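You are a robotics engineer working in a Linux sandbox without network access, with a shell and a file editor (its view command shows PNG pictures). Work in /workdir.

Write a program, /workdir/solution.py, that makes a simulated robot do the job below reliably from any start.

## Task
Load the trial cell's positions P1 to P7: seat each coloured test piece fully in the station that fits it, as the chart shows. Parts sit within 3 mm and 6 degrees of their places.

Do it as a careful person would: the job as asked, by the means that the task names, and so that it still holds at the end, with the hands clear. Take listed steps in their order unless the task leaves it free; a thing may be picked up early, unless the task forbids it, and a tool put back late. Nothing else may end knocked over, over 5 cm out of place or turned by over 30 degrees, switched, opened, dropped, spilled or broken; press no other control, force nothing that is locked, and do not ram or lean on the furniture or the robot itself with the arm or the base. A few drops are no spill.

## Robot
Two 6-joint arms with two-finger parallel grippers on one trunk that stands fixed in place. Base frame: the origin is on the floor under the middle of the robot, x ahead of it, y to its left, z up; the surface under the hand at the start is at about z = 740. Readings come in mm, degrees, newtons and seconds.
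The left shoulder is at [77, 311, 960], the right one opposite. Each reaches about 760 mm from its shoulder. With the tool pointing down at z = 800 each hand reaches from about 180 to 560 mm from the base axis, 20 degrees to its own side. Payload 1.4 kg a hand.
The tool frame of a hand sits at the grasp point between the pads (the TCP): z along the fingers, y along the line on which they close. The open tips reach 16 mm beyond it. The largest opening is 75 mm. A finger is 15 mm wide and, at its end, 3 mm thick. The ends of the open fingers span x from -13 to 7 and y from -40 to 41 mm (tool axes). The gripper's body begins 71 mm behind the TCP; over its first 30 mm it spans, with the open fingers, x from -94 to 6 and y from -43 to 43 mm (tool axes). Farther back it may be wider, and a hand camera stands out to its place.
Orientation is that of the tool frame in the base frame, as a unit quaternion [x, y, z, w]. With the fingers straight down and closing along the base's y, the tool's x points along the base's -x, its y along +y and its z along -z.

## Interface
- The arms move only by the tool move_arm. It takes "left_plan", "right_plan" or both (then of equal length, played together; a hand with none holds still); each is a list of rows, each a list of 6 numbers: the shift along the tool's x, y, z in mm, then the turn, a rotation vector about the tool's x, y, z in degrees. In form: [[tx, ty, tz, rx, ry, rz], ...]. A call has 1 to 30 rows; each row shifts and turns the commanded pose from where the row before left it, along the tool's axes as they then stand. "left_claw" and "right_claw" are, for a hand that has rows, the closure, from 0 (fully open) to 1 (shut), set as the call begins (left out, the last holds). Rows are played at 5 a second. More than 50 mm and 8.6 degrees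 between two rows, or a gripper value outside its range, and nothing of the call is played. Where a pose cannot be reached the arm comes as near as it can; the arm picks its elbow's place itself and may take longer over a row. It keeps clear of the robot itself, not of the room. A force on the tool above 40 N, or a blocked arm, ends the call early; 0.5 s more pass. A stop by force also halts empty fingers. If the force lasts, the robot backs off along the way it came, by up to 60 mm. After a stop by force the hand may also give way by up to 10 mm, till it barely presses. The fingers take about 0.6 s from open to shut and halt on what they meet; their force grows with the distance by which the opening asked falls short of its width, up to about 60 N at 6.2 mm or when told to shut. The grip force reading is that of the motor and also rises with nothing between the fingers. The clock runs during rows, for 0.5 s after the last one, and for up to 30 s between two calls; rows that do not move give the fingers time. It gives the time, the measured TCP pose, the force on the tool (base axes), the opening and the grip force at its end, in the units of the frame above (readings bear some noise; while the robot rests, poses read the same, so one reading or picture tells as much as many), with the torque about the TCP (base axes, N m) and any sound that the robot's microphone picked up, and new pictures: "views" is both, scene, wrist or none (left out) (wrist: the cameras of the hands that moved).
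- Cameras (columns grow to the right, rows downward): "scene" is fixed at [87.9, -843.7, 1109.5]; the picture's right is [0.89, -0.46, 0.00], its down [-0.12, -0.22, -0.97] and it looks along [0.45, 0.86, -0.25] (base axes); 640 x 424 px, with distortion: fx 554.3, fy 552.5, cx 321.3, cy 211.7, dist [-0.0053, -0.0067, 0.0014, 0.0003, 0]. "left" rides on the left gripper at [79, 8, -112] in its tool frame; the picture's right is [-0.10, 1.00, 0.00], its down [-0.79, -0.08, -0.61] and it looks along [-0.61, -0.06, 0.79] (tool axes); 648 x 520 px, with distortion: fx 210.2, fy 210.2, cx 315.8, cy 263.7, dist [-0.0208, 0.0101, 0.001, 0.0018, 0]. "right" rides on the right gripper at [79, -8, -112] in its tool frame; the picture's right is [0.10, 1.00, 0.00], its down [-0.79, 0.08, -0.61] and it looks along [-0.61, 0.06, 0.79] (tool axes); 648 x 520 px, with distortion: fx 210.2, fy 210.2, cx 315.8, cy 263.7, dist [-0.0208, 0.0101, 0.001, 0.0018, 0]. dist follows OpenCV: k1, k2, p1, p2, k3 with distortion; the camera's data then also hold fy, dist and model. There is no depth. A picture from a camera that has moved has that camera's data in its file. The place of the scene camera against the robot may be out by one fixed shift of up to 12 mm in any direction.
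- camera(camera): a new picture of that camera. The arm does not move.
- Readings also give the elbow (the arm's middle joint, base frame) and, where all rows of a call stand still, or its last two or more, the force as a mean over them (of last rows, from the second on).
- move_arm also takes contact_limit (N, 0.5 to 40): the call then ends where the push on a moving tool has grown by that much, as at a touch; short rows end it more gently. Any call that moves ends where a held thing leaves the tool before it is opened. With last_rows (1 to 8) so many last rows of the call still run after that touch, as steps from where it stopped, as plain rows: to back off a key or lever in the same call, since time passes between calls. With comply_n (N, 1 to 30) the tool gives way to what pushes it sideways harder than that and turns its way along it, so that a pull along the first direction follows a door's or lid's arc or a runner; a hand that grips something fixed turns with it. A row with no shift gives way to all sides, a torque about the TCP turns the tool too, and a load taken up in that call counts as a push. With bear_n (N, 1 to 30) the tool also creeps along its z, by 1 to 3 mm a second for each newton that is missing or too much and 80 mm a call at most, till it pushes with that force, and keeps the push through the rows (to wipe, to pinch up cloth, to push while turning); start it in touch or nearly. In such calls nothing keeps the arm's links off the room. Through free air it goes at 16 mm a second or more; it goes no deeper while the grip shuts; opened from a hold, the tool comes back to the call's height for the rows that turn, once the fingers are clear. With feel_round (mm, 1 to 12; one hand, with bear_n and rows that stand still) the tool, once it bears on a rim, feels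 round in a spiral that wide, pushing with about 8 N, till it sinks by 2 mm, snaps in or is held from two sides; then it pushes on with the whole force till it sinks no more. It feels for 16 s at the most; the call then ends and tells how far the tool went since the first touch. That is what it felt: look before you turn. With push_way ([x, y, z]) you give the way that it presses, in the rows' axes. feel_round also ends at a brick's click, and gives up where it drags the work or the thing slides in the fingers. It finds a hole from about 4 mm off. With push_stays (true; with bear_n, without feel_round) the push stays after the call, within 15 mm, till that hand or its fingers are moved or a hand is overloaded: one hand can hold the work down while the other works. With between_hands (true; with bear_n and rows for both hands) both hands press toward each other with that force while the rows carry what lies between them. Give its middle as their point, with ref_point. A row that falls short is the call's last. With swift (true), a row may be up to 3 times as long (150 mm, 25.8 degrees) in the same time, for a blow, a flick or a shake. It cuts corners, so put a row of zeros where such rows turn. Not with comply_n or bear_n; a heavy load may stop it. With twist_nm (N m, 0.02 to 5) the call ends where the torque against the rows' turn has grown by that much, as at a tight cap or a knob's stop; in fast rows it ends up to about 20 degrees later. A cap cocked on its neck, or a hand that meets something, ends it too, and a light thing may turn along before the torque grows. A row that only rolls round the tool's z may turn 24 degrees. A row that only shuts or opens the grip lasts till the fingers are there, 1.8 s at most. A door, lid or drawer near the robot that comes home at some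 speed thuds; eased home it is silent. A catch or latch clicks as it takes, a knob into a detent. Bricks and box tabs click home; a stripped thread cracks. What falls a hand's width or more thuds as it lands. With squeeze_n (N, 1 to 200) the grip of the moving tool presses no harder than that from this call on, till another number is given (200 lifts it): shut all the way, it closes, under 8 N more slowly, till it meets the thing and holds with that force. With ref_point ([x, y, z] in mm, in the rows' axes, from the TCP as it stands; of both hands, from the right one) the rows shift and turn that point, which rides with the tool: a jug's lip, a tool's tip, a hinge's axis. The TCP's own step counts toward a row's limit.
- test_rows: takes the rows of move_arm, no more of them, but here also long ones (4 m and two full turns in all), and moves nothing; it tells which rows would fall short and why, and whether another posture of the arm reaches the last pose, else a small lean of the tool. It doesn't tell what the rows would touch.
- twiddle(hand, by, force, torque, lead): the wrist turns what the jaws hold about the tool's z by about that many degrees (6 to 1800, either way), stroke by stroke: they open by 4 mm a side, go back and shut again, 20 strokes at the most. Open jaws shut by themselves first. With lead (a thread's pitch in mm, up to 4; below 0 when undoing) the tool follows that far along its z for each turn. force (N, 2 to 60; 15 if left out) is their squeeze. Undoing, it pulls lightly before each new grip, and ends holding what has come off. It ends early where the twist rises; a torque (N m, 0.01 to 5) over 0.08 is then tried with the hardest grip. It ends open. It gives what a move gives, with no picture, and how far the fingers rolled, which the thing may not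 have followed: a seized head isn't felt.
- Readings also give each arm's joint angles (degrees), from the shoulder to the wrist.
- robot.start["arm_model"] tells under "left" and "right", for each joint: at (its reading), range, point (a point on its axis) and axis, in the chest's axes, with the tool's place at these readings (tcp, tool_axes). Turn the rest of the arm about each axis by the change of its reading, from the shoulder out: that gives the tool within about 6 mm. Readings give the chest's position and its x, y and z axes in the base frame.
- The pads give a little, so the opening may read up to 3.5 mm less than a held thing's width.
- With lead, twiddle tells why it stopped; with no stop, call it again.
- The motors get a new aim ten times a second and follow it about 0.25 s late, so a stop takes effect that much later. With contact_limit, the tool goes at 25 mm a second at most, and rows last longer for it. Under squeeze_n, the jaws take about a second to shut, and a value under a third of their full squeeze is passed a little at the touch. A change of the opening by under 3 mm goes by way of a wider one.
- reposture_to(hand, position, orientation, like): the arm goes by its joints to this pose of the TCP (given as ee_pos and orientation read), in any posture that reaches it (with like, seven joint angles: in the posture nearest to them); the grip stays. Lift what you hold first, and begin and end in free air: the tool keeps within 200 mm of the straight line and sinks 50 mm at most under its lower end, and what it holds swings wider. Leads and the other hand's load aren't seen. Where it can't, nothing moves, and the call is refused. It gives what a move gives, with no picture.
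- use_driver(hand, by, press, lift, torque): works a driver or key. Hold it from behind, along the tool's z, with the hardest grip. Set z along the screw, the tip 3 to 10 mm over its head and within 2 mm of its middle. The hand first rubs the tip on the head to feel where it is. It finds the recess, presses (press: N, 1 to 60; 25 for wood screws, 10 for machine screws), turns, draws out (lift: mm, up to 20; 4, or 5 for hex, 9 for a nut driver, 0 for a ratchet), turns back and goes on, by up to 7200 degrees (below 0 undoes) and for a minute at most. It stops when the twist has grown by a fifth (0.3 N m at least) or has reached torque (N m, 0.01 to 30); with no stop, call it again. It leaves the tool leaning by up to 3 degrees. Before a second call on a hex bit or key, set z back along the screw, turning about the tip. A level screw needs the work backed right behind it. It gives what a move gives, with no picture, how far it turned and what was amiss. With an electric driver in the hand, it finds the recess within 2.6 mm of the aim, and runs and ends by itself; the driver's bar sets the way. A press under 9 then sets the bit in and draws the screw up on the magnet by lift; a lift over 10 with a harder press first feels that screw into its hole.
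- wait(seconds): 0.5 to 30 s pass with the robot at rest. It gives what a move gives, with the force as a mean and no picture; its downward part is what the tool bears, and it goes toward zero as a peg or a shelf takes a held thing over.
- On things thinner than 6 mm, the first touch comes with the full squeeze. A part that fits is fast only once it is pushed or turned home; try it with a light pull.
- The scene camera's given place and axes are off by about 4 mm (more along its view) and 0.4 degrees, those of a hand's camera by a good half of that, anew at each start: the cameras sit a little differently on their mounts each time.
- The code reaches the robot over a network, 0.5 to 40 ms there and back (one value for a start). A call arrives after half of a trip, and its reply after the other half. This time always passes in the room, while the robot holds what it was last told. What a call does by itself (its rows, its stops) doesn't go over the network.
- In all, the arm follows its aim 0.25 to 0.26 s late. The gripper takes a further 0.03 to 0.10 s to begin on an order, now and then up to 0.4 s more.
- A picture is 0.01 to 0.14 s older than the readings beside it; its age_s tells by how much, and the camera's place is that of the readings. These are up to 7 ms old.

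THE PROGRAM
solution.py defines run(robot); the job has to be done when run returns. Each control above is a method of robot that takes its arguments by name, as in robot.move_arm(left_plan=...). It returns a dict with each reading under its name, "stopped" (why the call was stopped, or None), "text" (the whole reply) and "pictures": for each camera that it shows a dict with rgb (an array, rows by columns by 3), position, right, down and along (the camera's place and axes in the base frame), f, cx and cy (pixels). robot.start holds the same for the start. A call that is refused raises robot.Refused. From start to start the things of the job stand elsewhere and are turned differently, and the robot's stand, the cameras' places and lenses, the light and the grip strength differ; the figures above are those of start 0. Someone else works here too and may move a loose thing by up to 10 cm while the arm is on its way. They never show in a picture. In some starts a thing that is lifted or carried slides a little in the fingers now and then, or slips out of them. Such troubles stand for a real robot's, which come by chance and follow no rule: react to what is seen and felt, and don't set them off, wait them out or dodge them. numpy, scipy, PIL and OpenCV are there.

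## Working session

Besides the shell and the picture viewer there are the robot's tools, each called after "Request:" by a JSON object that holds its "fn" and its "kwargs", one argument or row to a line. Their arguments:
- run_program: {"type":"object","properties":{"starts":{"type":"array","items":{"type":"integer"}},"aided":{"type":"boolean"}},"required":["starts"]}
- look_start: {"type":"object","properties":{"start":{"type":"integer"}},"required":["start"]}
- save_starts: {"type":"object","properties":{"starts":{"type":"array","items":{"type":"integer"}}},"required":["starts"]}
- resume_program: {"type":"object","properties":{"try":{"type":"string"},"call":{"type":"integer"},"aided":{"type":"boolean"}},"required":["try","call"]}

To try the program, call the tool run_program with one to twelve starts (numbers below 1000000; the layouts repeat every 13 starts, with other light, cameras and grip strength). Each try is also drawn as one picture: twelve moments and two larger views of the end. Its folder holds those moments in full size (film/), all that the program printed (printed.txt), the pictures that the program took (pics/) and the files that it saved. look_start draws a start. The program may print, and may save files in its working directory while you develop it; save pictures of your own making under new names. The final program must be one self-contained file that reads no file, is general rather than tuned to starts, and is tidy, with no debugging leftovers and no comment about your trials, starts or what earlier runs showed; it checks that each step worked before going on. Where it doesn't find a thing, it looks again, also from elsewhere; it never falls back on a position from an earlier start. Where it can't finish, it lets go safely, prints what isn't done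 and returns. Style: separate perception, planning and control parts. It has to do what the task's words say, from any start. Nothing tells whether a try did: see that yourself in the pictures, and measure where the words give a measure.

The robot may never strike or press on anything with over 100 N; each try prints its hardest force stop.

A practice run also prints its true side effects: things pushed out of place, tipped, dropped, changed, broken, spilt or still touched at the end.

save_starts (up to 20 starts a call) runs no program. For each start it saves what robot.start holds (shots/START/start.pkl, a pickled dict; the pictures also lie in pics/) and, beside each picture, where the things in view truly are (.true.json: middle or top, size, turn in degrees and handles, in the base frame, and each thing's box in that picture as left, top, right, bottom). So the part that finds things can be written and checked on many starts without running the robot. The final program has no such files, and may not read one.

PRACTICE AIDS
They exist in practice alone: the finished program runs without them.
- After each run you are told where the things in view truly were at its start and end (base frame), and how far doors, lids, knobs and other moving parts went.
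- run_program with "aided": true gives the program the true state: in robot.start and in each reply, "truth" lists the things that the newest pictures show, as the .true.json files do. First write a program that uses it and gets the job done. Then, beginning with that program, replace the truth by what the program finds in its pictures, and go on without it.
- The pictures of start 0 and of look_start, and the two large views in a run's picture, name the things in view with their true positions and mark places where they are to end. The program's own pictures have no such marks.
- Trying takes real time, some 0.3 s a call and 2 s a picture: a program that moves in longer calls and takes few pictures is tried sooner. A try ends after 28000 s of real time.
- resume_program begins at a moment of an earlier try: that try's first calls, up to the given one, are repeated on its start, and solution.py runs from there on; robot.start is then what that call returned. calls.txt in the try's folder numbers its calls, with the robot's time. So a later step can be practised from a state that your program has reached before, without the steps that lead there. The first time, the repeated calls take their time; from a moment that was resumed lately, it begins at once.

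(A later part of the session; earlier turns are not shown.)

```bash
cd /workdir; cat src/30_vision.py
```

```text
# ====================================================================================== perception

def white_of(picture):
    """The colour that grey has in this camera."""
    rgb = picture["rgb"].reshape(-1, 3).astype(np.float32)
    grey = rgb[(rgb.min(1) > 50) & (rgb.max(1) < 245) & (np.ptp(rgb, axis=1) < .25 * rgb.max(1))]
    return np.median(grey / grey.mean(1, keepdims=True), 0) if len(grey) else np.ones(3, np.float32)


class View:
    """A picture with its lens, its pose in the cell and the things that hide parts of it."""

    def __init__(self, picture, white):
        self.image = cv2.GaussianBlur(picture["rgb"].astype(np.float32) / white, (0, 0), .5)
        self.size = np.array(self.image.shape[1::-1])
        self.focal = np.array([picture["f"], picture.get("fy", picture["f"])])
        self.centre = np.array([picture["cx"], picture["cy"]])
        self.lens = np.array(picture.get("dist", [0] * 5), float)
        left, _, right = np.linalg.svd(np.array([picture[key] for key in ("right", "down", "along")]).T)
        self.given = shift(*picture["position"])
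        self.given[:3, :3] = left @ right
        self.pose = self.given
        self.robot = []         # the robot's own solids, in the camera's frame
        self.registered = False

    def pixels(self, local):
        flat = local[..., :2] / np.maximum(local[..., 2:], 1.)
        x, y = flat[..., 0], flat[..., 1]
        k1, k2, p1, p2, k3 = self.lens
        r2 = np.minimum(x * x + y * y, 6)
        gain = 1 + r2 * (k1 + r2 * (k2 + r2 * k3))
        bent = np.stack([x * gain + 2 * p1 * x * y + p2 * (r2 + 2 * x * x),
                         y * gain + 2 * p2 * x * y + p1 * (r2 + 2 * y * y)], -1)
        return np.clip(bent * self.focal + self.centre, -2e4, 2e4)

    def shows(self, local):
        uv = self.pixels(local)
        inside = (uv > 4).all(-1) & (uv < self.size - 5).all(-1)
        return inside & (norm(local[..., :2], axis=-1) < 2.2 * local[..., 2])

    def project(self, points):
        return self.pixels(carry(inv(self.pose), points))

    def on_level(self, uv, z):
        """Where a pixel's ray meets a level plane of the cell; None if it does not."""
        matrix = np.c_[np.diag(np.r_[self.focal, 0])[:, :2], np.r_[self.centre, 1]]
        flat = cv2.undistortPoints(np.array(uv, float).reshape(1, 1, 2), matrix, self.lens).ravel()
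        way = self.pose[:3, :3] @ np.r_[flat, 1]
        length = (z - self.pose[Z, 3]) / way[Z]
        return self.pose[:3, 3] + length * way if length > 0 else None

    def sample(self, image, uv):
        uv = uv.astype(np.float32)
        return cv2.remap(image, uv[..., 0], uv[..., 1], cv2.INTER_LINEAR, borderMode=cv2.BORDER_REPLICATE)

    def cover(self, solids, pose=None, grow=0):
        """Mask of solids that are given in the cell, or in a frame with this pose in the camera."""
        mask = np.zeros(self.size[::-1], np.uint8)
        pose = inv(self.pose) if pose is None else pose
        for solid in solids:
            local = carry(pose, solid.corners)
            if (local[:, Z] > 5).any():
                behind = local[:, Z] <= 5
                local = np.vstack([local[~behind], *(towards_lens(local[~behind], b) for b in local[behind])])
                fill_hull(mask, self.pixels(local))
        return cv2.dilate(mask, np.ones((2 * grow + 1,) * 2, np.uint8)) > 0

    @cached_property
    def robot_mask(self):
        return self.cover(self.robot, EYE, grow=1)

    @cached_property
    def hsv(self):
        return cv2.cvtColor(self.image / 255, cv2.COLOR_RGB2HSV)

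    def hue_match(self, hue, tolerance):
        off = np.abs((self.hsv[..., 0] - hue + 180) % 360 - 180)
        return ramp(off, 1.25 * tolerance, .75 * tolerance) * ramp(self.hsv[..., 2], .04, .1)

    def tint(self, piece):
        """How much each pixel has the piece's colour, from 0 to 1; None for the white piece."""
        if piece.hue is None:
            return None
        saturation = self.hsv[..., 1]
        gaps = [abs(piece.hue - other.hue) for other in PIECES if other is not piece and other.hue is not None]
        tint = self.hue_match(piece.hue, min(30, min(gaps) / 2)) * ramp(saturation, .2, .38)
        if abs(piece.hue - PLATE_HUE) < 30:
            tint = np.where(self.cover([PLATE], grow=2), tint * ramp(saturation, .48, .62), tint)
        return tint

    def level_map(self, image, xs, ys, z):
        """The image as it would lie on a level plane of the cell, and which of that is in view."""
        x, y = np.meshgrid(xs, ys, indexing="ij")
        local = carry(inv(self.pose), np.stack([x, y, np.full_like(x, z)], -1))
        return self.sample(image.astype(np.float32), self.pixels(local)), self.shows(local)


def towards_lens(points, behind):
    """Where the lines from the points to one behind the camera come close to the lens."""
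    part = (points[:, Z:] - 5) / (points[:, Z:] - behind[Z])
    return points + part * (behind - points)


def fill_hull(mask, uv, value=1):
    hull = cv2.convexHull(np.round(uv * 8).astype(np.int32))
    cv2.fillConvexPoly(mask, hull, value, shift=3)


# ---- fitting a shape to the edges in a picture

EDGE_NOISE = .7


@dataclass
class Fit:
    change: np.ndarray       # the correction that was found, as a pose
    information: np.ndarray  # how firmly the picture fixes it
    quality: float           # the share of the expected edge points that lie on an edge
    count: int


def find_edges(view, uv, normals, kinds, reach, tint=None, outer=None):
    """The offset along each normal to the likeliest edge, and that edge's strength."""
    steps = np.arange(-reach - 1.5, reach + 1.51, .5)
    across = uv[:, None] + steps[:, None] * normals[:, None]
    tangents = (normals[:, ::-1] * [1, -1])[:, None]
    profile = sum(view.sample(view.image, across + k * tangents) for k in (-1, 0, 1)) / 3
    slope = (profile[:, 2:] - profile[:, :-2])[:, 1:-1]
    strength = np.sqrt(np.square(slope).mean(2))
    strength[kinds == BRIGHT_INSIDE] = slope[kinds == BRIGHT_INSIDE].mean(2).clip(0)
    light = np.pad(profile[kinds == BRIGHT_LINE].mean(2), ((0, 0), (2, 2)), mode="edge")
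    strength[kinds == BRIGHT_LINE] = (light[:, 4:-4] - np.maximum(light[:, :-8], light[:, 8:])).clip(0)
    offsets, middle = steps[3:-3], strength[:, 1:-1]
    peaks = (middle >= strength[:, :-2]) & (middle > strength[:, 2:]) & (middle > 3.5)
    score = peaks * np.sqrt(middle) * np.exp(-.5 * (offsets / (.6 * reach)) ** 2)
    if tint is not None:
        colour = view.sample(tint, across)
        fall = (colour[:, :-6] - colour[:, 6:]).clip(0)
        score *= np.where(outer[:, None], .25 + fall, 1)
    rows, best = np.arange(len(uv)), score.argmax(1)
    before, peak, after = (strength[rows, best + k] for k in range(3))
    between = .25 * (before - after) / np.minimum(before - 2 * peak + after, -1e-6)
    found = score[rows, best] > 0
    return np.where(found, offsets[best] + between, 0), np.where(found, peak, 0)


def fit_edges(view, shape, pivot, placing, covariance, reaches, blockers=(), tint=None, start=None):
    """Finds the change for which the shape, at pivot @ change @ placing in the camera, fits the picture.

    The covariance tells how large a change is likely; blockers are solids in the camera's frame."""
    prior = inv(covariance)
    change = np.zeros(6) if start is None else np.array(start, float)
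    for turn, reach in enumerate(reaches):
        in_pivot = pose_of(change) @ placing
        in_camera = pivot @ in_pivot
        if turn in (0, len(reaches) - 2):
            points, along, kinds, outer = shape.edges_seen_from(inv(in_camera)[:3, 3])
            local = carry(in_camera, points)
            seen = np.flatnonzero(view.shows(local))
            for solid in (*view.robot, *blockers):
                seen = seen[~solid.hides(np.zeros(3), local[seen])]
            points, along, kinds, outer = points[seen], along[seen], kinds[seen], outer[seen]
        if len(points) < 12:
            return Fit(EYE, np.zeros((6, 6)), 0., 0)
        local = carry(in_camera, points)
        uv = view.pixels(local)
        normals = unit(view.pixels(carry(in_camera, points + .5 * along)) - uv)[:, ::-1] * [1, -1]
        offsets, strength = find_edges(view, uv, normals, kinds, reach, tint, outer)
        pull = normals * view.focal / local[:, Z:]
        pull = np.c_[pull, -dot(pull, local[:, :2]) / local[:, Z]] @ pivot[:3, :3]
        slopes = np.c_[pull, np.radians(np.cross(carry(in_pivot, points) - change[:3], pull))]
        trust = ramp(strength, 0, 25) * np.where(kinds >= BRIGHT_INSIDE, 3, 1) / EDGE_NOISE ** 2
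        step = np.zeros(6)
        for width in (.5, .5, .3, .2, .2, .2):
            weighted = slopes.T * trust / (1 + ((offsets - slopes @ step) / (width * reach)) ** 2)
            information = weighted @ slopes
            step = np.linalg.solve(information + prior, weighted @ offsets - prior @ change)
        change += step
    on_edge = (strength > 0) & (np.abs(offsets - slopes @ step) < .8)
    quality = np.average(on_edge, weights=np.where(kinds >= BRIGHT_INSIDE, 3, 1))
    return Fit(pose_of(change), information, quality, len(points))


# ---- finding the cell

CELL_QUALITY = .6


def plate_guesses(views, distance, yaws, count):
    """Where the blue plate may be, as poses in the frame in which the views' poses are given."""
    step, half = 5., 300.
    axis = np.arange(-distance - half, distance + half + 1, step)
    evidence = np.zeros((len(axis), len(axis)), np.float32)
    for view in views:
        blue = view.hue_match(PLATE_HUE, 30) * ramp(view.hsv[..., 1], .14, .26)
        flat, shown = view.level_map((blue - .25) * ~view.robot_mask, axis, axis, 0.)
        evidence += flat * shown
    x, y = np.meshgrid(*[np.arange(-half, half + 1, step)] * 2, indexing="ij")
    guesses = []
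    for yaw in yaws:
        cos, sin = spin(Z, yaw)[:2, X]
        u, v = x * cos + y * sin, y * cos - x * sin
        beyond = np.maximum(np.maximum(PLATE_X[0] - u, u - PLATE_X[1]), np.abs(v) - PLATE_Y[1])
        template = np.select([beyond < 0, beyond < 30], [1, -1.5]).astype(np.float32)
        score = cv2.matchTemplate(evidence, template, cv2.TM_CCORR)
        i, j = np.unravel_index(score.argmax(), score.shape)
        guesses.append((score[i, j], shift(axis[i] + half, axis[j] + half) @ spin(Z, yaw)))
    return [pose for _, pose in sorted(guesses, key=lambda guess: -guess[0])[:count]]


def search_cell(view, distance, yaws):
    """The camera's pose in the cell, when its present estimate may be far off."""
    fits = []
    for guess in plate_guesses([view], distance, yaws, 3):
        pivot = inv(view.pose) @ guess
        for nudge in ((0, 0, 0), (8, 0, 0), (-8, 0, 0), (0, 8, 0), (0, -8, 0), (0, 0, 2), (0, 0, -2)):
            fit = fit_edges(view, CELL, pivot, EYE, spread(30, 30, 20, 4, 4, 4), (12, 9, 6, 4, 3, 2, 2),
                            start=np.r_[nudge[:2], 0, 0, 0, nudge[2]])
            fits.append((fit.quality * (fit.count > 150), inv(pivot @ fit.change)))
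            if fits[-1][0] > CELL_QUALITY + .1:
                return fits[-1]
    return max(fits, key=lambda found: found[0])


def find_mount(view, tool, opening):
    """The camera's true pose on its hand, from the outline of the fingers."""
    nominal = inv(tool) @ view.given
    fit = fit_edges(view, finger_shape(opening), EYE, inv(nominal), spread(3, 3, 3, .25, .25, .25),
                    (14, 10, 6, 4, 3, 2, 2))
    dbg("mount", fit)
    return nominal @ inv(fit.change)


class Calibration:
    """Where the cell stands and how the arms differ from their readings, learnt from pictures."""

    ARM_USUAL = np.r_[np.zeros(6), .85, -.43, .42, .39, 0, 0, 0, .2, .2]   # offsets, sag, wind-up
    ARM_SPREAD = np.r_[np.full(6, 2.5), np.full(3, .5), np.full(6, .15)]
    LEFT_OVER = spread(.7, .7, .7, .17, .17, .17)

    def __init__(self):
        self.prior = inv(spread(30, 30, 10, .1, .1, 4, *self.ARM_SPREAD, *self.ARM_SPREAD))
        self.restart(EYE)

    def restart(self, cell):
        self.usual = np.r_[cell[:3, 3], 0, 0, vector_of(cell)[5], self.ARM_USUAL, self.ARM_USUAL]
        self.values, self.covariance = self.usual.copy(), inv(self.prior)
        self.sightings = {hand: [] for hand in SIDES}

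    @property
    def cell(self):
        return pose_of(self.values[:6])

    def joint_error(self, hand, joints, lag=0., values=None):
        """True joint angles less their readings; lag is the reading less the command."""
        values = self.values if values is None else values
        arm = values[..., 6:21] if hand == "left" else values[..., 21:]
        sag = np.insert(arm[..., 6:9] * gravity_levers(hand, joints), [0, 3, 3], 0, axis=-1)
        return arm[..., :6] + sag + arm[..., 9:] * lag

    def tool(self, hand, joints, lag=0., values=None):
        """The tool's true pose in the cell at these readings."""
        cell = pose_of((self.values if values is None else values)[..., :6])
        return inv(cell) @ tool_at(hand, joints + self.joint_error(hand, joints, lag, values))

    def readings_for(self, hand, tool):
        true = joints_for(hand, self.cell @ tool)
        return true - self.joint_error(hand, true)

    def linearised(self, hand, joints, lag, mount, measured):
        """The cameras' modelled poses against the measured ones, and the slopes of that."""
        trials = self.values + np.vstack([np.zeros(len(self.values)), .01 * np.eye(len(self.values))])
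        misses = vector_of(inv(measured) @ self.tool(hand, joints, lag, trials[:, None]) @ mount)
        return misses[0], np.moveaxis(misses[1:] - misses[0], 0, -1) / .01

    def camera(self, hand, joints, lag, mount):
        """The expected pose of a hand's camera, and its covariance."""
        pose = self.tool(hand, joints, lag) @ mount
        slopes = self.linearised(hand, joints[None], lag[None], mount, pose)[1][0]
        return pose, slopes @ self.covariance @ slopes.T + 2 * self.LEFT_OVER

    def add(self, hand, joints, lag, mount, measured, information):
        weight = information @ inv(np.eye(6) + self.LEFT_OVER @ information)
        self.sightings[hand].append((joints, lag, mount, measured, weight))
        for _ in range(2):
            normal, pull = self.prior.copy(), self.prior @ (self.usual - self.values)
            for name, sightings in self.sightings.items():
                if sightings:
                    *seen, weights = (np.array(column) for column in zip(*sightings))
                    misses, slopes = self.linearised(name, *seen)
                    oddness = np.einsum("ni,nij,nj->n", misses, weights, misses)
                    weights = weights / (1 + oddness / 60 * (len(sightings) > 4))[:, None, None]
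                    weighted = np.einsum("nik,nij->nkj", slopes, weights)
                    normal += np.einsum("nkj,njl->kl", weighted, slopes)
                    pull -= np.einsum("nkj,nj->k", weighted, misses)
            self.covariance = inv(normal)
            self.values = self.values + self.covariance @ pull


def gravity_levers(hand, joints):
    """How far the hand's weight hangs out from joints 2, 3 and 4, against a middling posture."""
    elbow, bend, _, tool = arm_frames(hand, joints)
    points = np.stack([carry(tool, np.array([[-20., 0., -120.]]))[..., 0, :], elbow[..., :3, 3], bend[..., :3, 3]])
    heading = np.radians(-SIDES[hand] * joints[..., 0])
    weight, at_elbow, at_bend = dot((points - shoulder_of(hand))[..., :2], np.stack([np.cos(heading), np.sin(heading)], -1))
    return np.stack([(weight - SHOULDER_OUT) / 400, (weight - at_elbow) / 250, (weight - at_bend) / 100], -1)


# ---- finding the pieces

PIECE_QUALITY, HELD_QUALITY = .5, .72


@dataclass
class Sighting:
    pose: np.ndarray
    score: float
    grain: float    # mm per pixel

    @property
    def worth(self):
        return self.score - .08 * self.grain


def floor_under(x, y):
    """The level on which a loose piece would rest here."""
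    return np.where((PLATE_X[0] < x) & (x < PLATE_X[1]) & (np.abs(y) < PLATE_Y[1]), 0., TABLE_LEVEL)


def on_table(x, y):
    """Whether a loose piece may be here: on the table and not in the chart."""
    return (TABLE_X[0] < x) & (x < TABLE_X[1]) & (np.abs(y) < TABLE_Y[1]) & ((x < 230) | (np.abs(y) > 380))


def resting(piece, turn, x, y):
    """The pose of a piece that lies at this place under this turn."""
    return shift(x, y, floor_under(x, y) - carry(turn, piece.shape.corners)[:, Z].min()) @ turn


def stencil(view, piece, pose):
    """A mask of the piece's outline, and its corner in the picture."""
    outlines = [view.project(carry(pose, solid.corners)) for solid in piece.shape.solids]
    corner = np.floor(np.vstack(outlines).min(0))
    mask = np.zeros(np.clip(np.vstack(outlines).max(0) - corner + 2, 2, 400).astype(int)[::-1], np.float32)
    for outline in outlines:
        fill_hull(mask, outline - corner)
    return mask, corner


def colour_patches(view, piece, tint, area):
    """Places within the area where the picture has about a piece's worth of its colour."""
    patches = cv2.morphologyEx((tint > .5).astype(np.uint8), cv2.MORPH_OPEN, np.ones((2, 2)))
    _, _, sizes, middles = cv2.connectedComponentsWithStats(cv2.morphologyEx(patches, cv2.MORPH_CLOSE, np.ones((3, 3))))
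    places = []
    for size, uv in zip(sizes[1:, cv2.CC_STAT_AREA], middles[1:]):
        place = view.on_level(uv, TABLE_LEVEL + 22) if size > 15 else None
        if place is not None and on_table(*place[:2]) and (area[0] < place[:2]).all() and (place[:2] < area[1]).all():
            share = size / stencil(view, piece, resting(piece, EYE, *place[:2]))[0].sum().clip(1)
            if .15 < share < 3.5:
                places.append((abs(np.log(share)), place))
    return [place for _, place in sorted(places, key=lambda entry: entry[0])[:3]]


def coloured_guesses(view, piece, tint, hidden, area):
    """Resting poses of a coloured piece, each with how well its outline covers the colour."""
    if abs(piece.hue - RAIL_HUE) < 30:
        tint = tint * ~view.cover(RAIL_FRAME, grow=2)
    turns = [spin(Z, yaw) @ rest for k, rest in enumerate(piece.rests)
             for yaw in (np.arange(0, 180, 15.) if k else piece.yaws)]
    for middle in colour_patches(view, piece, tint, area):
        span = int(90 * view.focal[0] / max(carry(inv(view.pose), middle[None])[0, Z], 60)) + 6
        origin = np.round(view.project(middle[None])[0]) - span
        window = np.stack(np.meshgrid(*[np.arange(2 * span)] * 2), -1) + origin
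        inside = (window >= 0).all(-1) & (window < view.size).all(-1)
        colour, bare = (view.sample(image.astype(np.float32), window) * inside for image in (tint, (1 - tint) * ~hidden))
        guesses = []
        for turn in turns:
            pose = resting(piece, turn, *middle[:2])
            mask, corner = stencil(view, piece, pose)
            if max(mask.shape) >= 2 * span:
                continue
            hits, misses = (cv2.matchTemplate(image, mask, cv2.TM_CCORR) for image in (colour, bare))
            row, column = np.unravel_index((hits - .7 * misses).argmax(), hits.shape)
            near = colour[max(row - 6, 0):row + mask.shape[0] + 6, max(column - 6, 0):column + mask.shape[1] + 6]
            place = view.on_level(view.project(pose[None, :3, 3])[0] + origin + [column, row] - corner, pose[Z, 3])
            if place is not None:
                overlap = hits[row, column] / max(near.sum() + misses[row, column], .6 * mask.sum())
                guesses.append((overlap, resting(piece, turn, *place[:2])))
        yield from sorted(guesses, key=lambda guess: -guess[0])[:5]


def white_guesses(view, piece, hidden, area):
    """Resting poses of the link: its top is brighter than all round it, with two dark holes if upright."""
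    step, border = 2., 20
    xs, ys = (np.arange(low - border * step, high + border * step, step) for low, high in area.T)
    x, y = np.meshgrid(xs[border:-border], ys[border:-border], indexing="ij")
    brightness = np.where(hidden, np.nan, view.image.min(2) + 10)
    guesses = []
    for floor in (TABLE_LEVEL, 0.):
        light, shown = view.level_map(brightness, xs, ys, floor + 23)
        light = np.log(np.where(shown, light, np.nan))
        possible = on_table(x, y) & (floor_under(x, y) == floor)
        for yaw in np.arange(0, 180, 10.) if possible.any() else ():
            def at(*points):
                offsets = border + np.round(np.array(points) @ spin(Z, yaw)[:2, :2].T / step).astype(int)
                return np.array([light[i:i + x.shape[0], j:j + x.shape[1]] for i, j in offsets])

            def darker(points, contrast):
                return np.nan_to_num(np.clip((face - at(*points)) / contrast, -1, 1), nan=.3)

            face = at((0, 0), (7, 5), (7, -5), (-7, 5), (-7, -5)).min(0)
            ring = darker([(u, v) for u in (-22, 0, 22) for v in (-17, 17)] + [(-38, 0), (38, 0)], .1).mean(0)
            upright = .55 * ring + .45 * darker([(-19, 0), (19, 0)], .3).min(0)
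            lying = .9 * ring - darker([(-26, 0), (-17, 0), (17, 0), (26, 0)], .15).max(0).clip(0)
            for rest, score in zip(piece.rests, (upright, lying)):
                score = cv2.blur(np.where(possible & np.isfinite(face), score, 0).astype(np.float32), (2, 2))
                best = np.unravel_index(score.argmax(), score.shape)
                guesses.append((score[best], resting(piece, spin(Z, yaw) @ rest, x[best], y[best])))
    return sorted(guesses, key=lambda guess: -guess[0])[:5]


def refine_piece(view, piece, pose, covariance, reaches, others, tint, start=None):
    """Fits a piece that is near this pose in the cell; the covariance is in the cell's axes."""
    to_camera, middle = inv(view.pose), shift(*pose[:3, 3])
    near = [solid for solid in (*CELL.solids, *others) if norm(solid.middle - pose[:3, 3]) < solid.radius + 200]
    fit = fit_edges(view, piece.shape, to_camera @ middle, inv(middle) @ pose, covariance, reaches,
                    [solid.placed(to_camera) for solid in near], tint, start)
    return middle @ fit.change @ inv(middle) @ pose, fit


def find_piece(view, piece, others=(), near=None, radius=130.):
    """The best sighting of a loose piece in this view, or None. Others are solids that may hide it."""
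    area = np.array([TABLE_X, TABLE_Y]).T if near is None else np.array([near[:2] - radius, near[:2] + radius])
    tint = view.tint(piece)
    hidden = view.robot_mask | view.cover([*CELL.solids, *RAIL_FRAME, *others], grow=1)
    guesses = white_guesses(view, piece, hidden, area) if tint is None else coloured_guesses(view, piece, tint, hidden, area)
    sightings = []
    for likeness, guess in guesses:
        if likeness > .5:
            pose, fit = refine_piece(view, piece, guess, spread(8, 8, 1, .3, .3, 12), (5, 4, 3, 2, 2), others, tint)
            grain = norm(pose[:3, 3] - view.pose[:3, 3]) / view.focal[0]
            doubt = .06 * grain * (pose[Z, Z] < .9)
            if fit.quality > PIECE_QUALITY:
                sightings.append(Sighting(pose, (likeness + fit.quality) / 2 - doubt, grain))
    return max(sightings, key=lambda sighting: sighting.score, default=None)
```

```bash
cd /workdir; cat src/35_observer.py src/40_planning.py
```

```text
def nearest_equivalent(piece, pose, reference):
    """Of the poses in which the piece looks the same, the one turned least from the reference."""
    poses = pose @ piece.symmetries
    return poses[np.einsum("nij,ij->n", poses[:, :3, :3], reference[:3, :3]).argmax()]


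def solids_of(places, without=None):
    return [solid.placed(pose) for piece, pose in places.items() if piece is not without
            for solid in piece.shape.solids]


def squared_up(piece, held, pinch):
    """The pose in the tool that a piece takes when the jaws close on it with this pinch."""
    lines = held[:3, :3] @ piece.symmetries[:, :3, :3] @ spin(Z, pinch.heading)[:3, X]
    line = lines[lines[:, Y].argmax()]
    axis = np.cross(line, EYE[:3, Y])
    turned = pose_of(np.r_[0, 0, 0, unit(axis) * np.degrees(np.arcsin(norm(axis)))]) @ held
    return moved(turned, [0, -turned[Y, 3], 0])


class Observer:
    """Keeps what the cameras have told: the calibration and the places of the pieces."""

    def __init__(self, start, arms):
        self.arms, self.places, self.sightings = arms, {}, {}
        self.whites = {name: white_of(picture) for name, picture in start["pictures"].items()}
        self.mounts = {hand: find_mount(View(start["pictures"][hand], self.whites[hand]),
                                        tool_at(hand, arm.joints), arm.opening) for hand, arm in arms.items()}
        self.calibration = Calibration()
        self.scene_pose = None

    def view(self, camera, picture):
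        """A view whose pose is still the one that the robot gave, in the base frame."""
        view = View(picture, self.whites[camera])
        solids = list(STAND)
        for hand, arm in self.arms.items():
            links = arm_solids(hand, arm.joints + self.calibration.joint_error(hand, arm.joints))
            solids += links[:1] if hand == camera else links
        if camera in self.arms:
            arm, mount = self.arms[camera], self.mounts[camera]
            view.pose = self.calibration.cell @ self.calibration.tool(camera, arm.joints, arm.lag) @ mount
            view.robot = [solid.placed(inv(mount)) for solid in hand_solids(arm.opening)]
        view.robot += [solid.placed(inv(view.pose)) for solid in solids]
        return view

    def guess_cell(self, views):
        """Starts the calibration from the blue plate that these base-frame views show."""
        level = shift(400, 0, PLATE_ABOVE_FLOOR)
        for view in views:
            view.pose = inv(level) @ view.pose
        self.calibration.restart(level @ plate_guesses(views, 700, np.arange(-90, 91, 3), 1)[0])

    def scene_view(self, picture):
        view = self.view("scene", picture)
        view.pose = inv(self.calibration.cell) @ view.pose
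        if self.scene_pose is None:
            quality, pose = search_cell(view, 40, np.arange(-4, 5, 2))
            self.scene_pose = pose if quality > CELL_QUALITY else None
        if self.scene_pose is not None:
            view.pose = self.scene_pose
        return view

    def hand_view(self, hand, picture, piece=None, held=None, learn=True):
        """A view from a hand, which may hold a piece, fitted to the cell where enough of that shows."""
        arm, mount, view = self.arms[hand], self.mounts[hand], self.view(hand, picture)
        expected, covariance = self.calibration.camera(hand, arm.joints, arm.lag, mount)
        view.pose, start = expected, None
        blockers = [solid.placed(inv(expected)) for solid in solids_of(self.places, piece)]
        if piece is not None:
            blockers += [solid.placed(inv(mount) @ held) for solid in piece.shape.solids]
        doubt = np.sqrt(np.diag(covariance)[3:].max())
        if doubt > 1:
            quality, pose = search_cell(view, 120, np.arange(-15, 16, 3))
            start = vector_of(inv(pose) @ expected) if quality > CELL_QUALITY else None
        for looseness, reaches in ((1, (5, 3, 2, 2)), (25, (14, 10, 7, 5, 3, 2, 2))):
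            fit = fit_edges(view, CELL, EYE, inv(expected), looseness * covariance, reaches, blockers, start=start)
            view.registered = fit.quality > CELL_QUALITY and fit.count > (200 if doubt > 1 else 80)
            if view.registered or fit.count < 200:
                break
        dbg("view", self, hand, view, fit, expected, picture)
        if view.registered:
            view.pose = expected @ inv(fit.change)
            if learn:
                self.calibration.add(hand, arm.joints, arm.lag, mount, view.pose, fit.information)
        return view

    def knows(self, hand):
        return bool(self.calibration.sightings[hand])

    def spot(self, view, piece, anywhere=False):
        """Looks for a loose piece near its last place, or anywhere; returns the sighting."""
        last = self.places.get(piece)
        near = None if anywhere or last is None else last[:3, 3]
        sighting = find_piece(view, piece, solids_of(self.places, piece), near)
        dbg("spot", view, piece, sighting)
        return sighting if sighting and sighting.score > (.78 if piece.hue is None else .66) else None

    def take_note(self, view, pieces, anywhere=False):
        """Updates the places of these loose pieces from a view, where it is the better witness."""
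        for piece in pieces:
            new, old = self.spot(view, piece, anywhere), self.sightings.get(piece)
            if new is None:
                continue
            elsewhere = old is not None and norm(new.pose[:3, 3] - old.pose[:3, 3]) > 40
            if old is None or new.worth > old.worth or (elsewhere and not anywhere and new.score > .85):
                self.note(piece, new)

    def note(self, piece, sighting):
        self.places[piece], self.sightings[piece] = sighting.pose, sighting

    def forget(self, piece):
        self.places.pop(piece, None)
        self.sightings.pop(piece, None)

    def held_pose(self, view, hand, piece, guesses):
        """The pose of a held piece in the tool, from guesses of it; None if it cannot be made out."""
        mount, tint = self.mounts[hand], view.tint(piece)
        near = [solid.placed(inv(view.pose)) for solid in (*CELL.solids, *solids_of(self.places, piece))]

        def fit_from(guess, covariance, reaches, start=None):
            fit = fit_edges(view, piece.shape, inv(mount), guess, covariance, reaches, near, tint, start)
            return fit.quality * (fit.count > 25), fit.change @ guess

        def best_of(fits):
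            return max(fits, key=lambda found: found[0])

        best = best_of(fit_from(guess, spread(2, .5, 2, .7, 2, .7), (6, 4, 3, 2, 2)) for guess in guesses)
        if best[0] < HELD_QUALITY:
            slides = [(x, 0, z, 0, turn, 0) for x in (-6, 0, 6) for z in (-4, 4, 12) for turn in (-20, 0, 20)]
            best = best_of([best, *(fit_from(guesses[0], spread(10, .7, 10, 2, 20, 3), (8, 6, 4, 3, 2, 2), slide)
                                    for slide in slides)])
        dbg("held", self, view, hand, piece, guesses, best)
        return best[1] if best[0] > PIECE_QUALITY else None

    def station_pose(self, view, piece):
        """The pose of a piece that stands in its station, at whatever depth; None if it is not there."""
        others, tint = solids_of(self.places, piece), view.tint(piece)
        fits = [refine_piece(view, piece, piece.seat @ shift(z=height), spread(2, 2, 5, 1.5, 1.5, 1.5),
                             (5, 4, 3, 2, 2), others, tint) for height in np.arange(0, piece.stroke + 3, 5)]
        pose, fit = max(fits, key=lambda found: found[1].quality * (found[1].count > 25))
        dbg("station", view, piece, pose, fit)
        return pose if fit.quality > HELD_QUALITY - .1 and fit.count > 25 else None


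# ======================================================================================== planning

HOVER = 55.             # height over a grasp from which a hand comes down
MOUTH_GAP = 8.          # gap over a station's mouth at which a piece is lined up
LEAST_CLEARANCE, TRAVEL_CLEARANCE = 2.5, 25.
REGRIP_COST = 4.
TOOL_DOWN = spin(Y, 180)
PARKED_ARMS = {hand: arm_solids(hand, PARKED) for hand in SIDES}


@dataclass
class Grips:
    """Ways to hold a piece: tool poses in the piece's frame, with their pinches, openings and costs."""
    poses: np.ndarray
    pinches: np.ndarray
    openings: np.ndarray
    costs: np.ndarray


def grips_of(piece):
    grips = [(spin(Z, pinch.heading - 90) @ shift(z=height) @ spin(Y, -lean) @ TOOL_DOWN @ shift(2, 0, -short),
              pinch, pinch.opening, pinch.cost + ((lean - 10) / 32) ** 2 + .5 * rank + (short / 5) ** 1.3)
             for pinch in piece.pinches for lean in range(-65, 71, 5)
             for rank, height in enumerate(piece.grip_heights) for short in (0, 5, 10, 14)]
    return Grips(*(np.array(column) for column in zip(*grips)))


def way_out(tool, upward):
    """The direction nearest to `upward` in which open jaws slide off a piece without touching it."""
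    closing = tool[..., :3, Y]
    return unit(upward - dot(upward, closing)[..., None] * closing)


def clearance_cost(clearance):
    return np.where(clearance < LEAST_CLEARANCE, np.inf, (np.maximum(14 - clearance, 0) / 6) ** 2)


class Site:
    """What it costs one hand to hold a piece at one pose, for each grip.

    The costs begin as lower bounds; `check` makes one of them exact. With rocks, the jaws may meet
    the piece askew by these angles, as they straighten it when they close."""

    def __init__(self, planner, hand, piece, pose, grips, rise=HOVER, upward=UP, rocks=(0,)):
        self.planner, self.hand, self.piece, self.grips = planner, hand, piece, grips
        self.rise, self.upward = rise, upward
        square = pose @ piece.symmetries @ grips.poses[:, None]
        self.options = np.concatenate([square @ spin(X, rock) for rock in rocks], 1)
        self.floor = np.full(self.options.shape[:2], -np.inf)
        for opening in np.unique(grips.openings):
            chosen = (grips.openings == opening)[:, None] & (self.options[..., Z, Z] < -.25)
            skin = hand_points(hand, opening)
            rows = self.options[chosen][:, Z]
            heights = rows[:, :3] @ skin[ConvexHull(skin).vertices].T + rows[:, 3:]
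            self.floor[chosen] = heights.min(1) - floor_under(*pose[:2, 3])
        possible = self.floor >= LEAST_CLEARANCE
        self.askew = np.repeat(np.abs(rocks) / 1.5, len(piece.symmetries))
        self.posture = np.full(self.floor.shape, np.inf)
        self.posture[possible] = planner.posture_cost(hand, self.options[possible])
        self.bounds = self.posture + self.askew + clearance_cost(self.floor)
        self.costs = self.bounds.min(1)
        self.tools = {}

    def check(self, grip):
        if grip in self.tools:
            return
        order = np.argsort(self.bounds[grip])[:12]
        order = order[np.isfinite(self.bounds[grip, order])]
        tools = self.options[grip, order]
        lines = moved(tools, np.linspace(0, self.rise, 5)[:, None, None] * way_out(tools, self.upward))
        room = self.planner.clearance(self.hand, lines, self.grips.openings[grip], self.piece)
        posture = np.maximum(self.posture[grip, order], self.planner.posture_cost(self.hand, lines[-1]))
        costs = posture + self.askew[order] + clearance_cost(np.minimum(room.min(0), self.floor[grip, order]))
        self.costs[grip], self.tools[grip] = costs.min(), tools[costs.argmin()]


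def cheapest_grip(*sites):
    """The grip that costs least at all these sites together: (cost, grip)."""
    while True:
        totals = sites[0].grips.costs + sum(site.costs for site in sites)
        grip = int(totals.argmin())
        if np.isinf(totals[grip]) or all(grip in site.tools for site in sites):
            return totals[grip], grip
        for site in sites:
            if np.isfinite(sum(other.costs[grip] for other in sites)):
                site.check(grip)


@dataclass
class Transfer:
    """One pick and place: to the piece's station, or to a pose on the table if a goal is given."""
    hand: str
    pinch: Pinch
    tool: np.ndarray    # the tool's pose as it takes the piece
    goal: np.ndarray | None
    cost: float


def transfer_between(source, target, goal, further=0.):
    cost, grip = cheapest_grip(source, target)
    if np.isinf(cost):
        return None
    return Transfer(source.hand, source.grips.pinches[grip], source.tools[grip], goal, cost + further)


class Planner:
    """Chooses grips, viewpoints and paths from what is known of the cell, the pieces and the arms."""

    def __init__(self, calibration, places):
        self.calibration, self.places = calibration, places
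        self.hands = list(SIDES)
        self.grips = {piece: grips_of(piece) for piece in PIECES}

    # ---- costs

    def posture_cost(self, hand, tools):
        joints = self.calibration.readings_for(hand, tools)
        room = joint_room(joints)
        twisted = np.nan_to_num(((joints[..., 4] - 90) / 70) ** 2 + (joints[..., 5] / 150) ** 2)
        return np.where(room < 5, np.inf, (np.maximum(22 - room, 0) / 10) ** 2 + twisted)

    def obstacles(self, hand, without):
        """Solids to keep off, each with an extra margin."""
        to_cell = inv(self.calibration.cell)
        robot = [(solid.placed(to_cell), 6) for solid in (*STAND, *PARKED_ARMS[other_hand(hand)])]
        loose = [(solid, 3) for solid in solids_of(self.places, without)]
        return [(solid, 0) for solid in FIXED_OBSTACLES] + robot + loose

    def clearance(self, hand, tools, opening, piece=None, held=None, enough=14.):
        """The least distance of the hand and wrist from everything but the piece, which they may hold."""
        skin = hand_points(hand, opening)
        if held is not None:
            skin = np.vstack([skin, carry(held, piece.shape.samples[0][::6])])
        joints = np.nan_to_num(joints_for(hand, self.calibration.cell @ tools))
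        _, bend, wrist, _ = (inv(self.calibration.cell) @ frame for frame in arm_frames(hand, joints))
        motors = np.array([[0., 0., 0.], [0., 0., 65.], [50., 0., 0.]])
        points = np.concatenate([carry(tools, skin), carry(wrist, motors), bend[..., None, :3, 3]], -2)
        radii = np.r_[np.where(skin[:, Z] < -45, 3, 0), 40, 38, 34, 45]
        gaps = np.minimum(points[..., Z] - TABLE_LEVEL - radii, enough)
        low, high = points - (radii + enough + 6)[:, None], points + (radii + enough + 6)[:, None]
        lowest, highest = low.reshape(-1, 3).min(0), high.reshape(-1, 3).max(0)
        for solid, margin in self.obstacles(hand, piece):
            if (lowest < solid.high).all() and (highest > solid.low).all():
                near = np.nonzero((low < solid.high).all(-1) & (high > solid.low).all(-1))
                gaps[near] = np.minimum(gaps[near], solid.distance(points[near]) - radii[near[-1]] - margin)
        return gaps.min(-1)

    # ---- picking and placing

    def pick_site(self, hand, piece):
        return Site(self, hand, piece, self.places[piece], self.grips[piece], rocks=(0, -6, 6, -12, 12))

    def station_site(self, hand, piece, grips):
        return Site(self, hand, piece, piece.seat, grips, piece.stroke + 30, piece.seat[:3, Z])

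    def free_spots(self, piece, hands, count):
        """Free places on the table that these hands reach with ease, the handiest first."""
        spots = np.stack(np.meshgrid(np.arange(-260., 110, 40), np.arange(-520., 521, 40)), -1).reshape(-1, 2)
        points = at_height(spots, TABLE_LEVEL + 5)
        gaps = np.min([solid.distance(points) for solid in (PLATE, *solids_of(self.places, piece))], 0)
        in_base = carry(self.calibration.cell, points)
        under_stand = STAND[0].distance(at_height(in_base[:, :2], STAND[0].middle[Z]))
        costs = sum(((norm((in_base - shoulder_of(hand))[:, :2], axis=1) - 400) / 100) ** 2 for hand in hands)
        costs = costs + 4 * ramp(gaps, 130, 60) + norm(spots - piece.seat[:2, 3], axis=1) / 300
        costs[(gaps < 60) | (under_stand < 110)] = np.inf
        return [spots[k] for k in np.argsort(costs)[:count] if np.isfinite(costs[k])]

    def table_poses(self, piece, hands, rests):
        for spot in self.free_spots(piece, hands, 5):
            for rest in rests:
                for yaw in piece.yaws[::2] if rest[Z, Z] > .9 else range(0, 180, 30):
                    yield resting(piece, spin(Z, yaw) @ rest, *spot)

    def plan_transfer(self, piece, hands=None):
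        """The next pick and place that brings a loose piece toward its station, or None."""
        grips, hands = self.grips[piece], hands or self.hands
        sources = {hand: self.pick_site(hand, piece) for hand in hands}
        stations = {hand: self.station_site(hand, piece, grips) for hand in self.hands}
        plans = [transfer_between(sources[hand], stations[hand], None) for hand in hands]

        def least_cost():
            return min((plan.cost for plan in plans if plan), default=np.inf)

        relays = [(cheapest_grip(sources[first])[0] + cheapest_grip(stations[second])[0], first, second)
                  for first in hands for second in self.hands]
        for bound, first, second in sorted(relays):
            for goal in self.table_poses(piece, (first, second), piece.rests[:1]):
                if bound + REGRIP_COST + 2 >= least_cost():
                    break
                middle = {hand: Site(self, hand, piece, goal, grips) for hand in {first, second}}
                further = cheapest_grip(middle[second], stations[second])[0] + REGRIP_COST
                if further < least_cost():
                    plans.append(transfer_between(sources[first], middle[first], goal, further))
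        return min(filter(None, plans), key=lambda plan: plan.cost, default=None) or self.plan_shift(piece, hands)

    def plan_shift(self, piece, hands=None):
        """A pick and place that brings a piece to any handy spot of the table, or None."""
        grips = self.grips[piece]
        sources = [self.pick_site(hand, piece) for hand in hands or self.hands]
        sources = sorted((site for site in sources if np.isfinite(cheapest_grip(site)[0])), key=cheapest_grip)
        for rests in (piece.rests[:1], piece.rests[1:]):
            for source in sources:
                for goal in self.table_poses(piece, (source.hand,), rests):
                    plan = transfer_between(source, Site(self, source.hand, piece, goal, grips), goal)
                    if plan:
                        return plan
        return None

    def still_good(self, plan, piece):
        """Whether a planned grasp is still within reach and clear of everything."""
        line = moved(plan.tool, np.linspace(0, HOVER, 5)[:, None] * way_out(plan.tool, UP))
        return (joint_room(self.calibration.readings_for(plan.hand, line)).min() > 4
                and self.clearance(plan.hand, line, plan.pinch.opening, piece).min() > LEAST_CLEARANCE - .5)

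    def plan_placing(self, hand, piece, held, opening, goal):
        """Of the poses that are as good as the goal, the best for the piece as it is really held."""
        grips = Grips(inv(held)[None], np.array([None]), np.array([opening]), np.zeros(1))
        site = self.station_site(hand, piece, grips) if goal is None else Site(self, hand, piece, goal, grips)
        cost, grip = cheapest_grip(site)
        return site.tools[grip] @ held if np.isfinite(cost) else None

    # ---- looking

    def viewpoint(self, hand, target, distance, turn=0., lean=20.):
        """A free tool pose that points at the target from about this distance, or None."""
        x, y = (carry(self.calibration.cell, np.array([target], float))[0] - shoulder_of(hand))[:2]
        heading = np.degrees(np.arctan2(y, x)) - vector_of(self.calibration.cell)[5]
        turns, leans, extras = (axis.ravel() for axis in np.meshgrid(
            np.arange(-75, 76, 15), np.arange(-30, 71, 10), np.array([0, 40, 80, 140, 220])))
        tools = shift(*target) @ spin(Z, heading + turns) @ spin(Y, -leans) @ TOOL_DOWN @ shift(z=-distance - extras)
        costs = self.posture_cost(hand, tools) + ((turns - turn) / 25) ** 2 + ((leans - lean) / 25) ** 2 + extras / 50
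        for batch in np.array_split(np.argsort(costs)[:120], 8):
            room = self.clearance(hand, tools[batch], FULL_OPENING, enough=60)
            good = batch[np.isfinite(costs[batch]) & (room > min(50, distance / 3))]
            if len(good):
                return tools[good[0]]
        return None

    # ---- paths

    def line(self, hand, start, end, step=8.):
        """Joint readings along a straight line between two tool poses."""
        change = vector_of(inv(start) @ end)
        count = int(max(norm(change[:3]) / step, norm(change[3:]) / 2)) + 1
        parts = np.arange(count + 1)[:, None] / count
        return self.calibration.readings_for(hand, start @ pose_of(parts * change))

    def exits(self, hand, joints):
        """Paths that lead straight up from a posture, from none to a long one."""
        tool = self.calibration.tool(hand, joints)
        paths = [joints[None]]
        for height in (25, 50, 80, 120, 170):
            path = self.line(hand, tool, moved(tool, UP * height), 15.)
            if joint_room(path).min() < min(3, joint_room(joints) - 1):
                break
            paths.append(path)
        return paths

    def route(self, hand, start, end, opening, piece=None, held=None, margin=TRAVEL_CLEARANCE):
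        """A joint path between two postures: straight up, across in free air, and straight down."""
        def clearance(path):
            return self.clearance(hand, self.calibration.tool(hand, path), opening, piece if held is not None else None,
                                  held, margin)

        def usable(paths):
            rooms = clearance(np.array([path[-1] for path in paths]))
            return [path for path, room in zip(paths, rooms) if room >= min(margin, rooms.max())]

        ups, downs = usable(self.exits(hand, start)), usable(self.exits(hand, end))
        choices = sorted((len(up) + len(down) + 8 * tuck, i, j, tuck) for i, up in enumerate(ups)
                         for j, down in enumerate(downs) for tuck in (0, .3, .6, 1))
        best, best_room = None, -np.inf
        for _, i, j, tuck in choices:
            a, b = ups[i][-1], downs[j][-1]
            bend = tuck * (PARKED - (a + b) / 2) * [0, 1, 1, 1, 1, 0]
            parts = np.linspace(0, 1, int((np.abs(b - a) + 2 * np.abs(bend)).max() / 3) + 2)[:, None]
            across = a + parts * (b - a) + 4 * parts * (1 - parts) * bend
            rooms = clearance(across)
            if rooms.min() > best_room:
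                best, best_room = np.vstack([ups[i][:-1], across, downs[j][-2::-1]]), rooms.min()
            if rooms.min() >= min(margin, rooms[0], rooms[-1]) - .1:
                break
        return best
```

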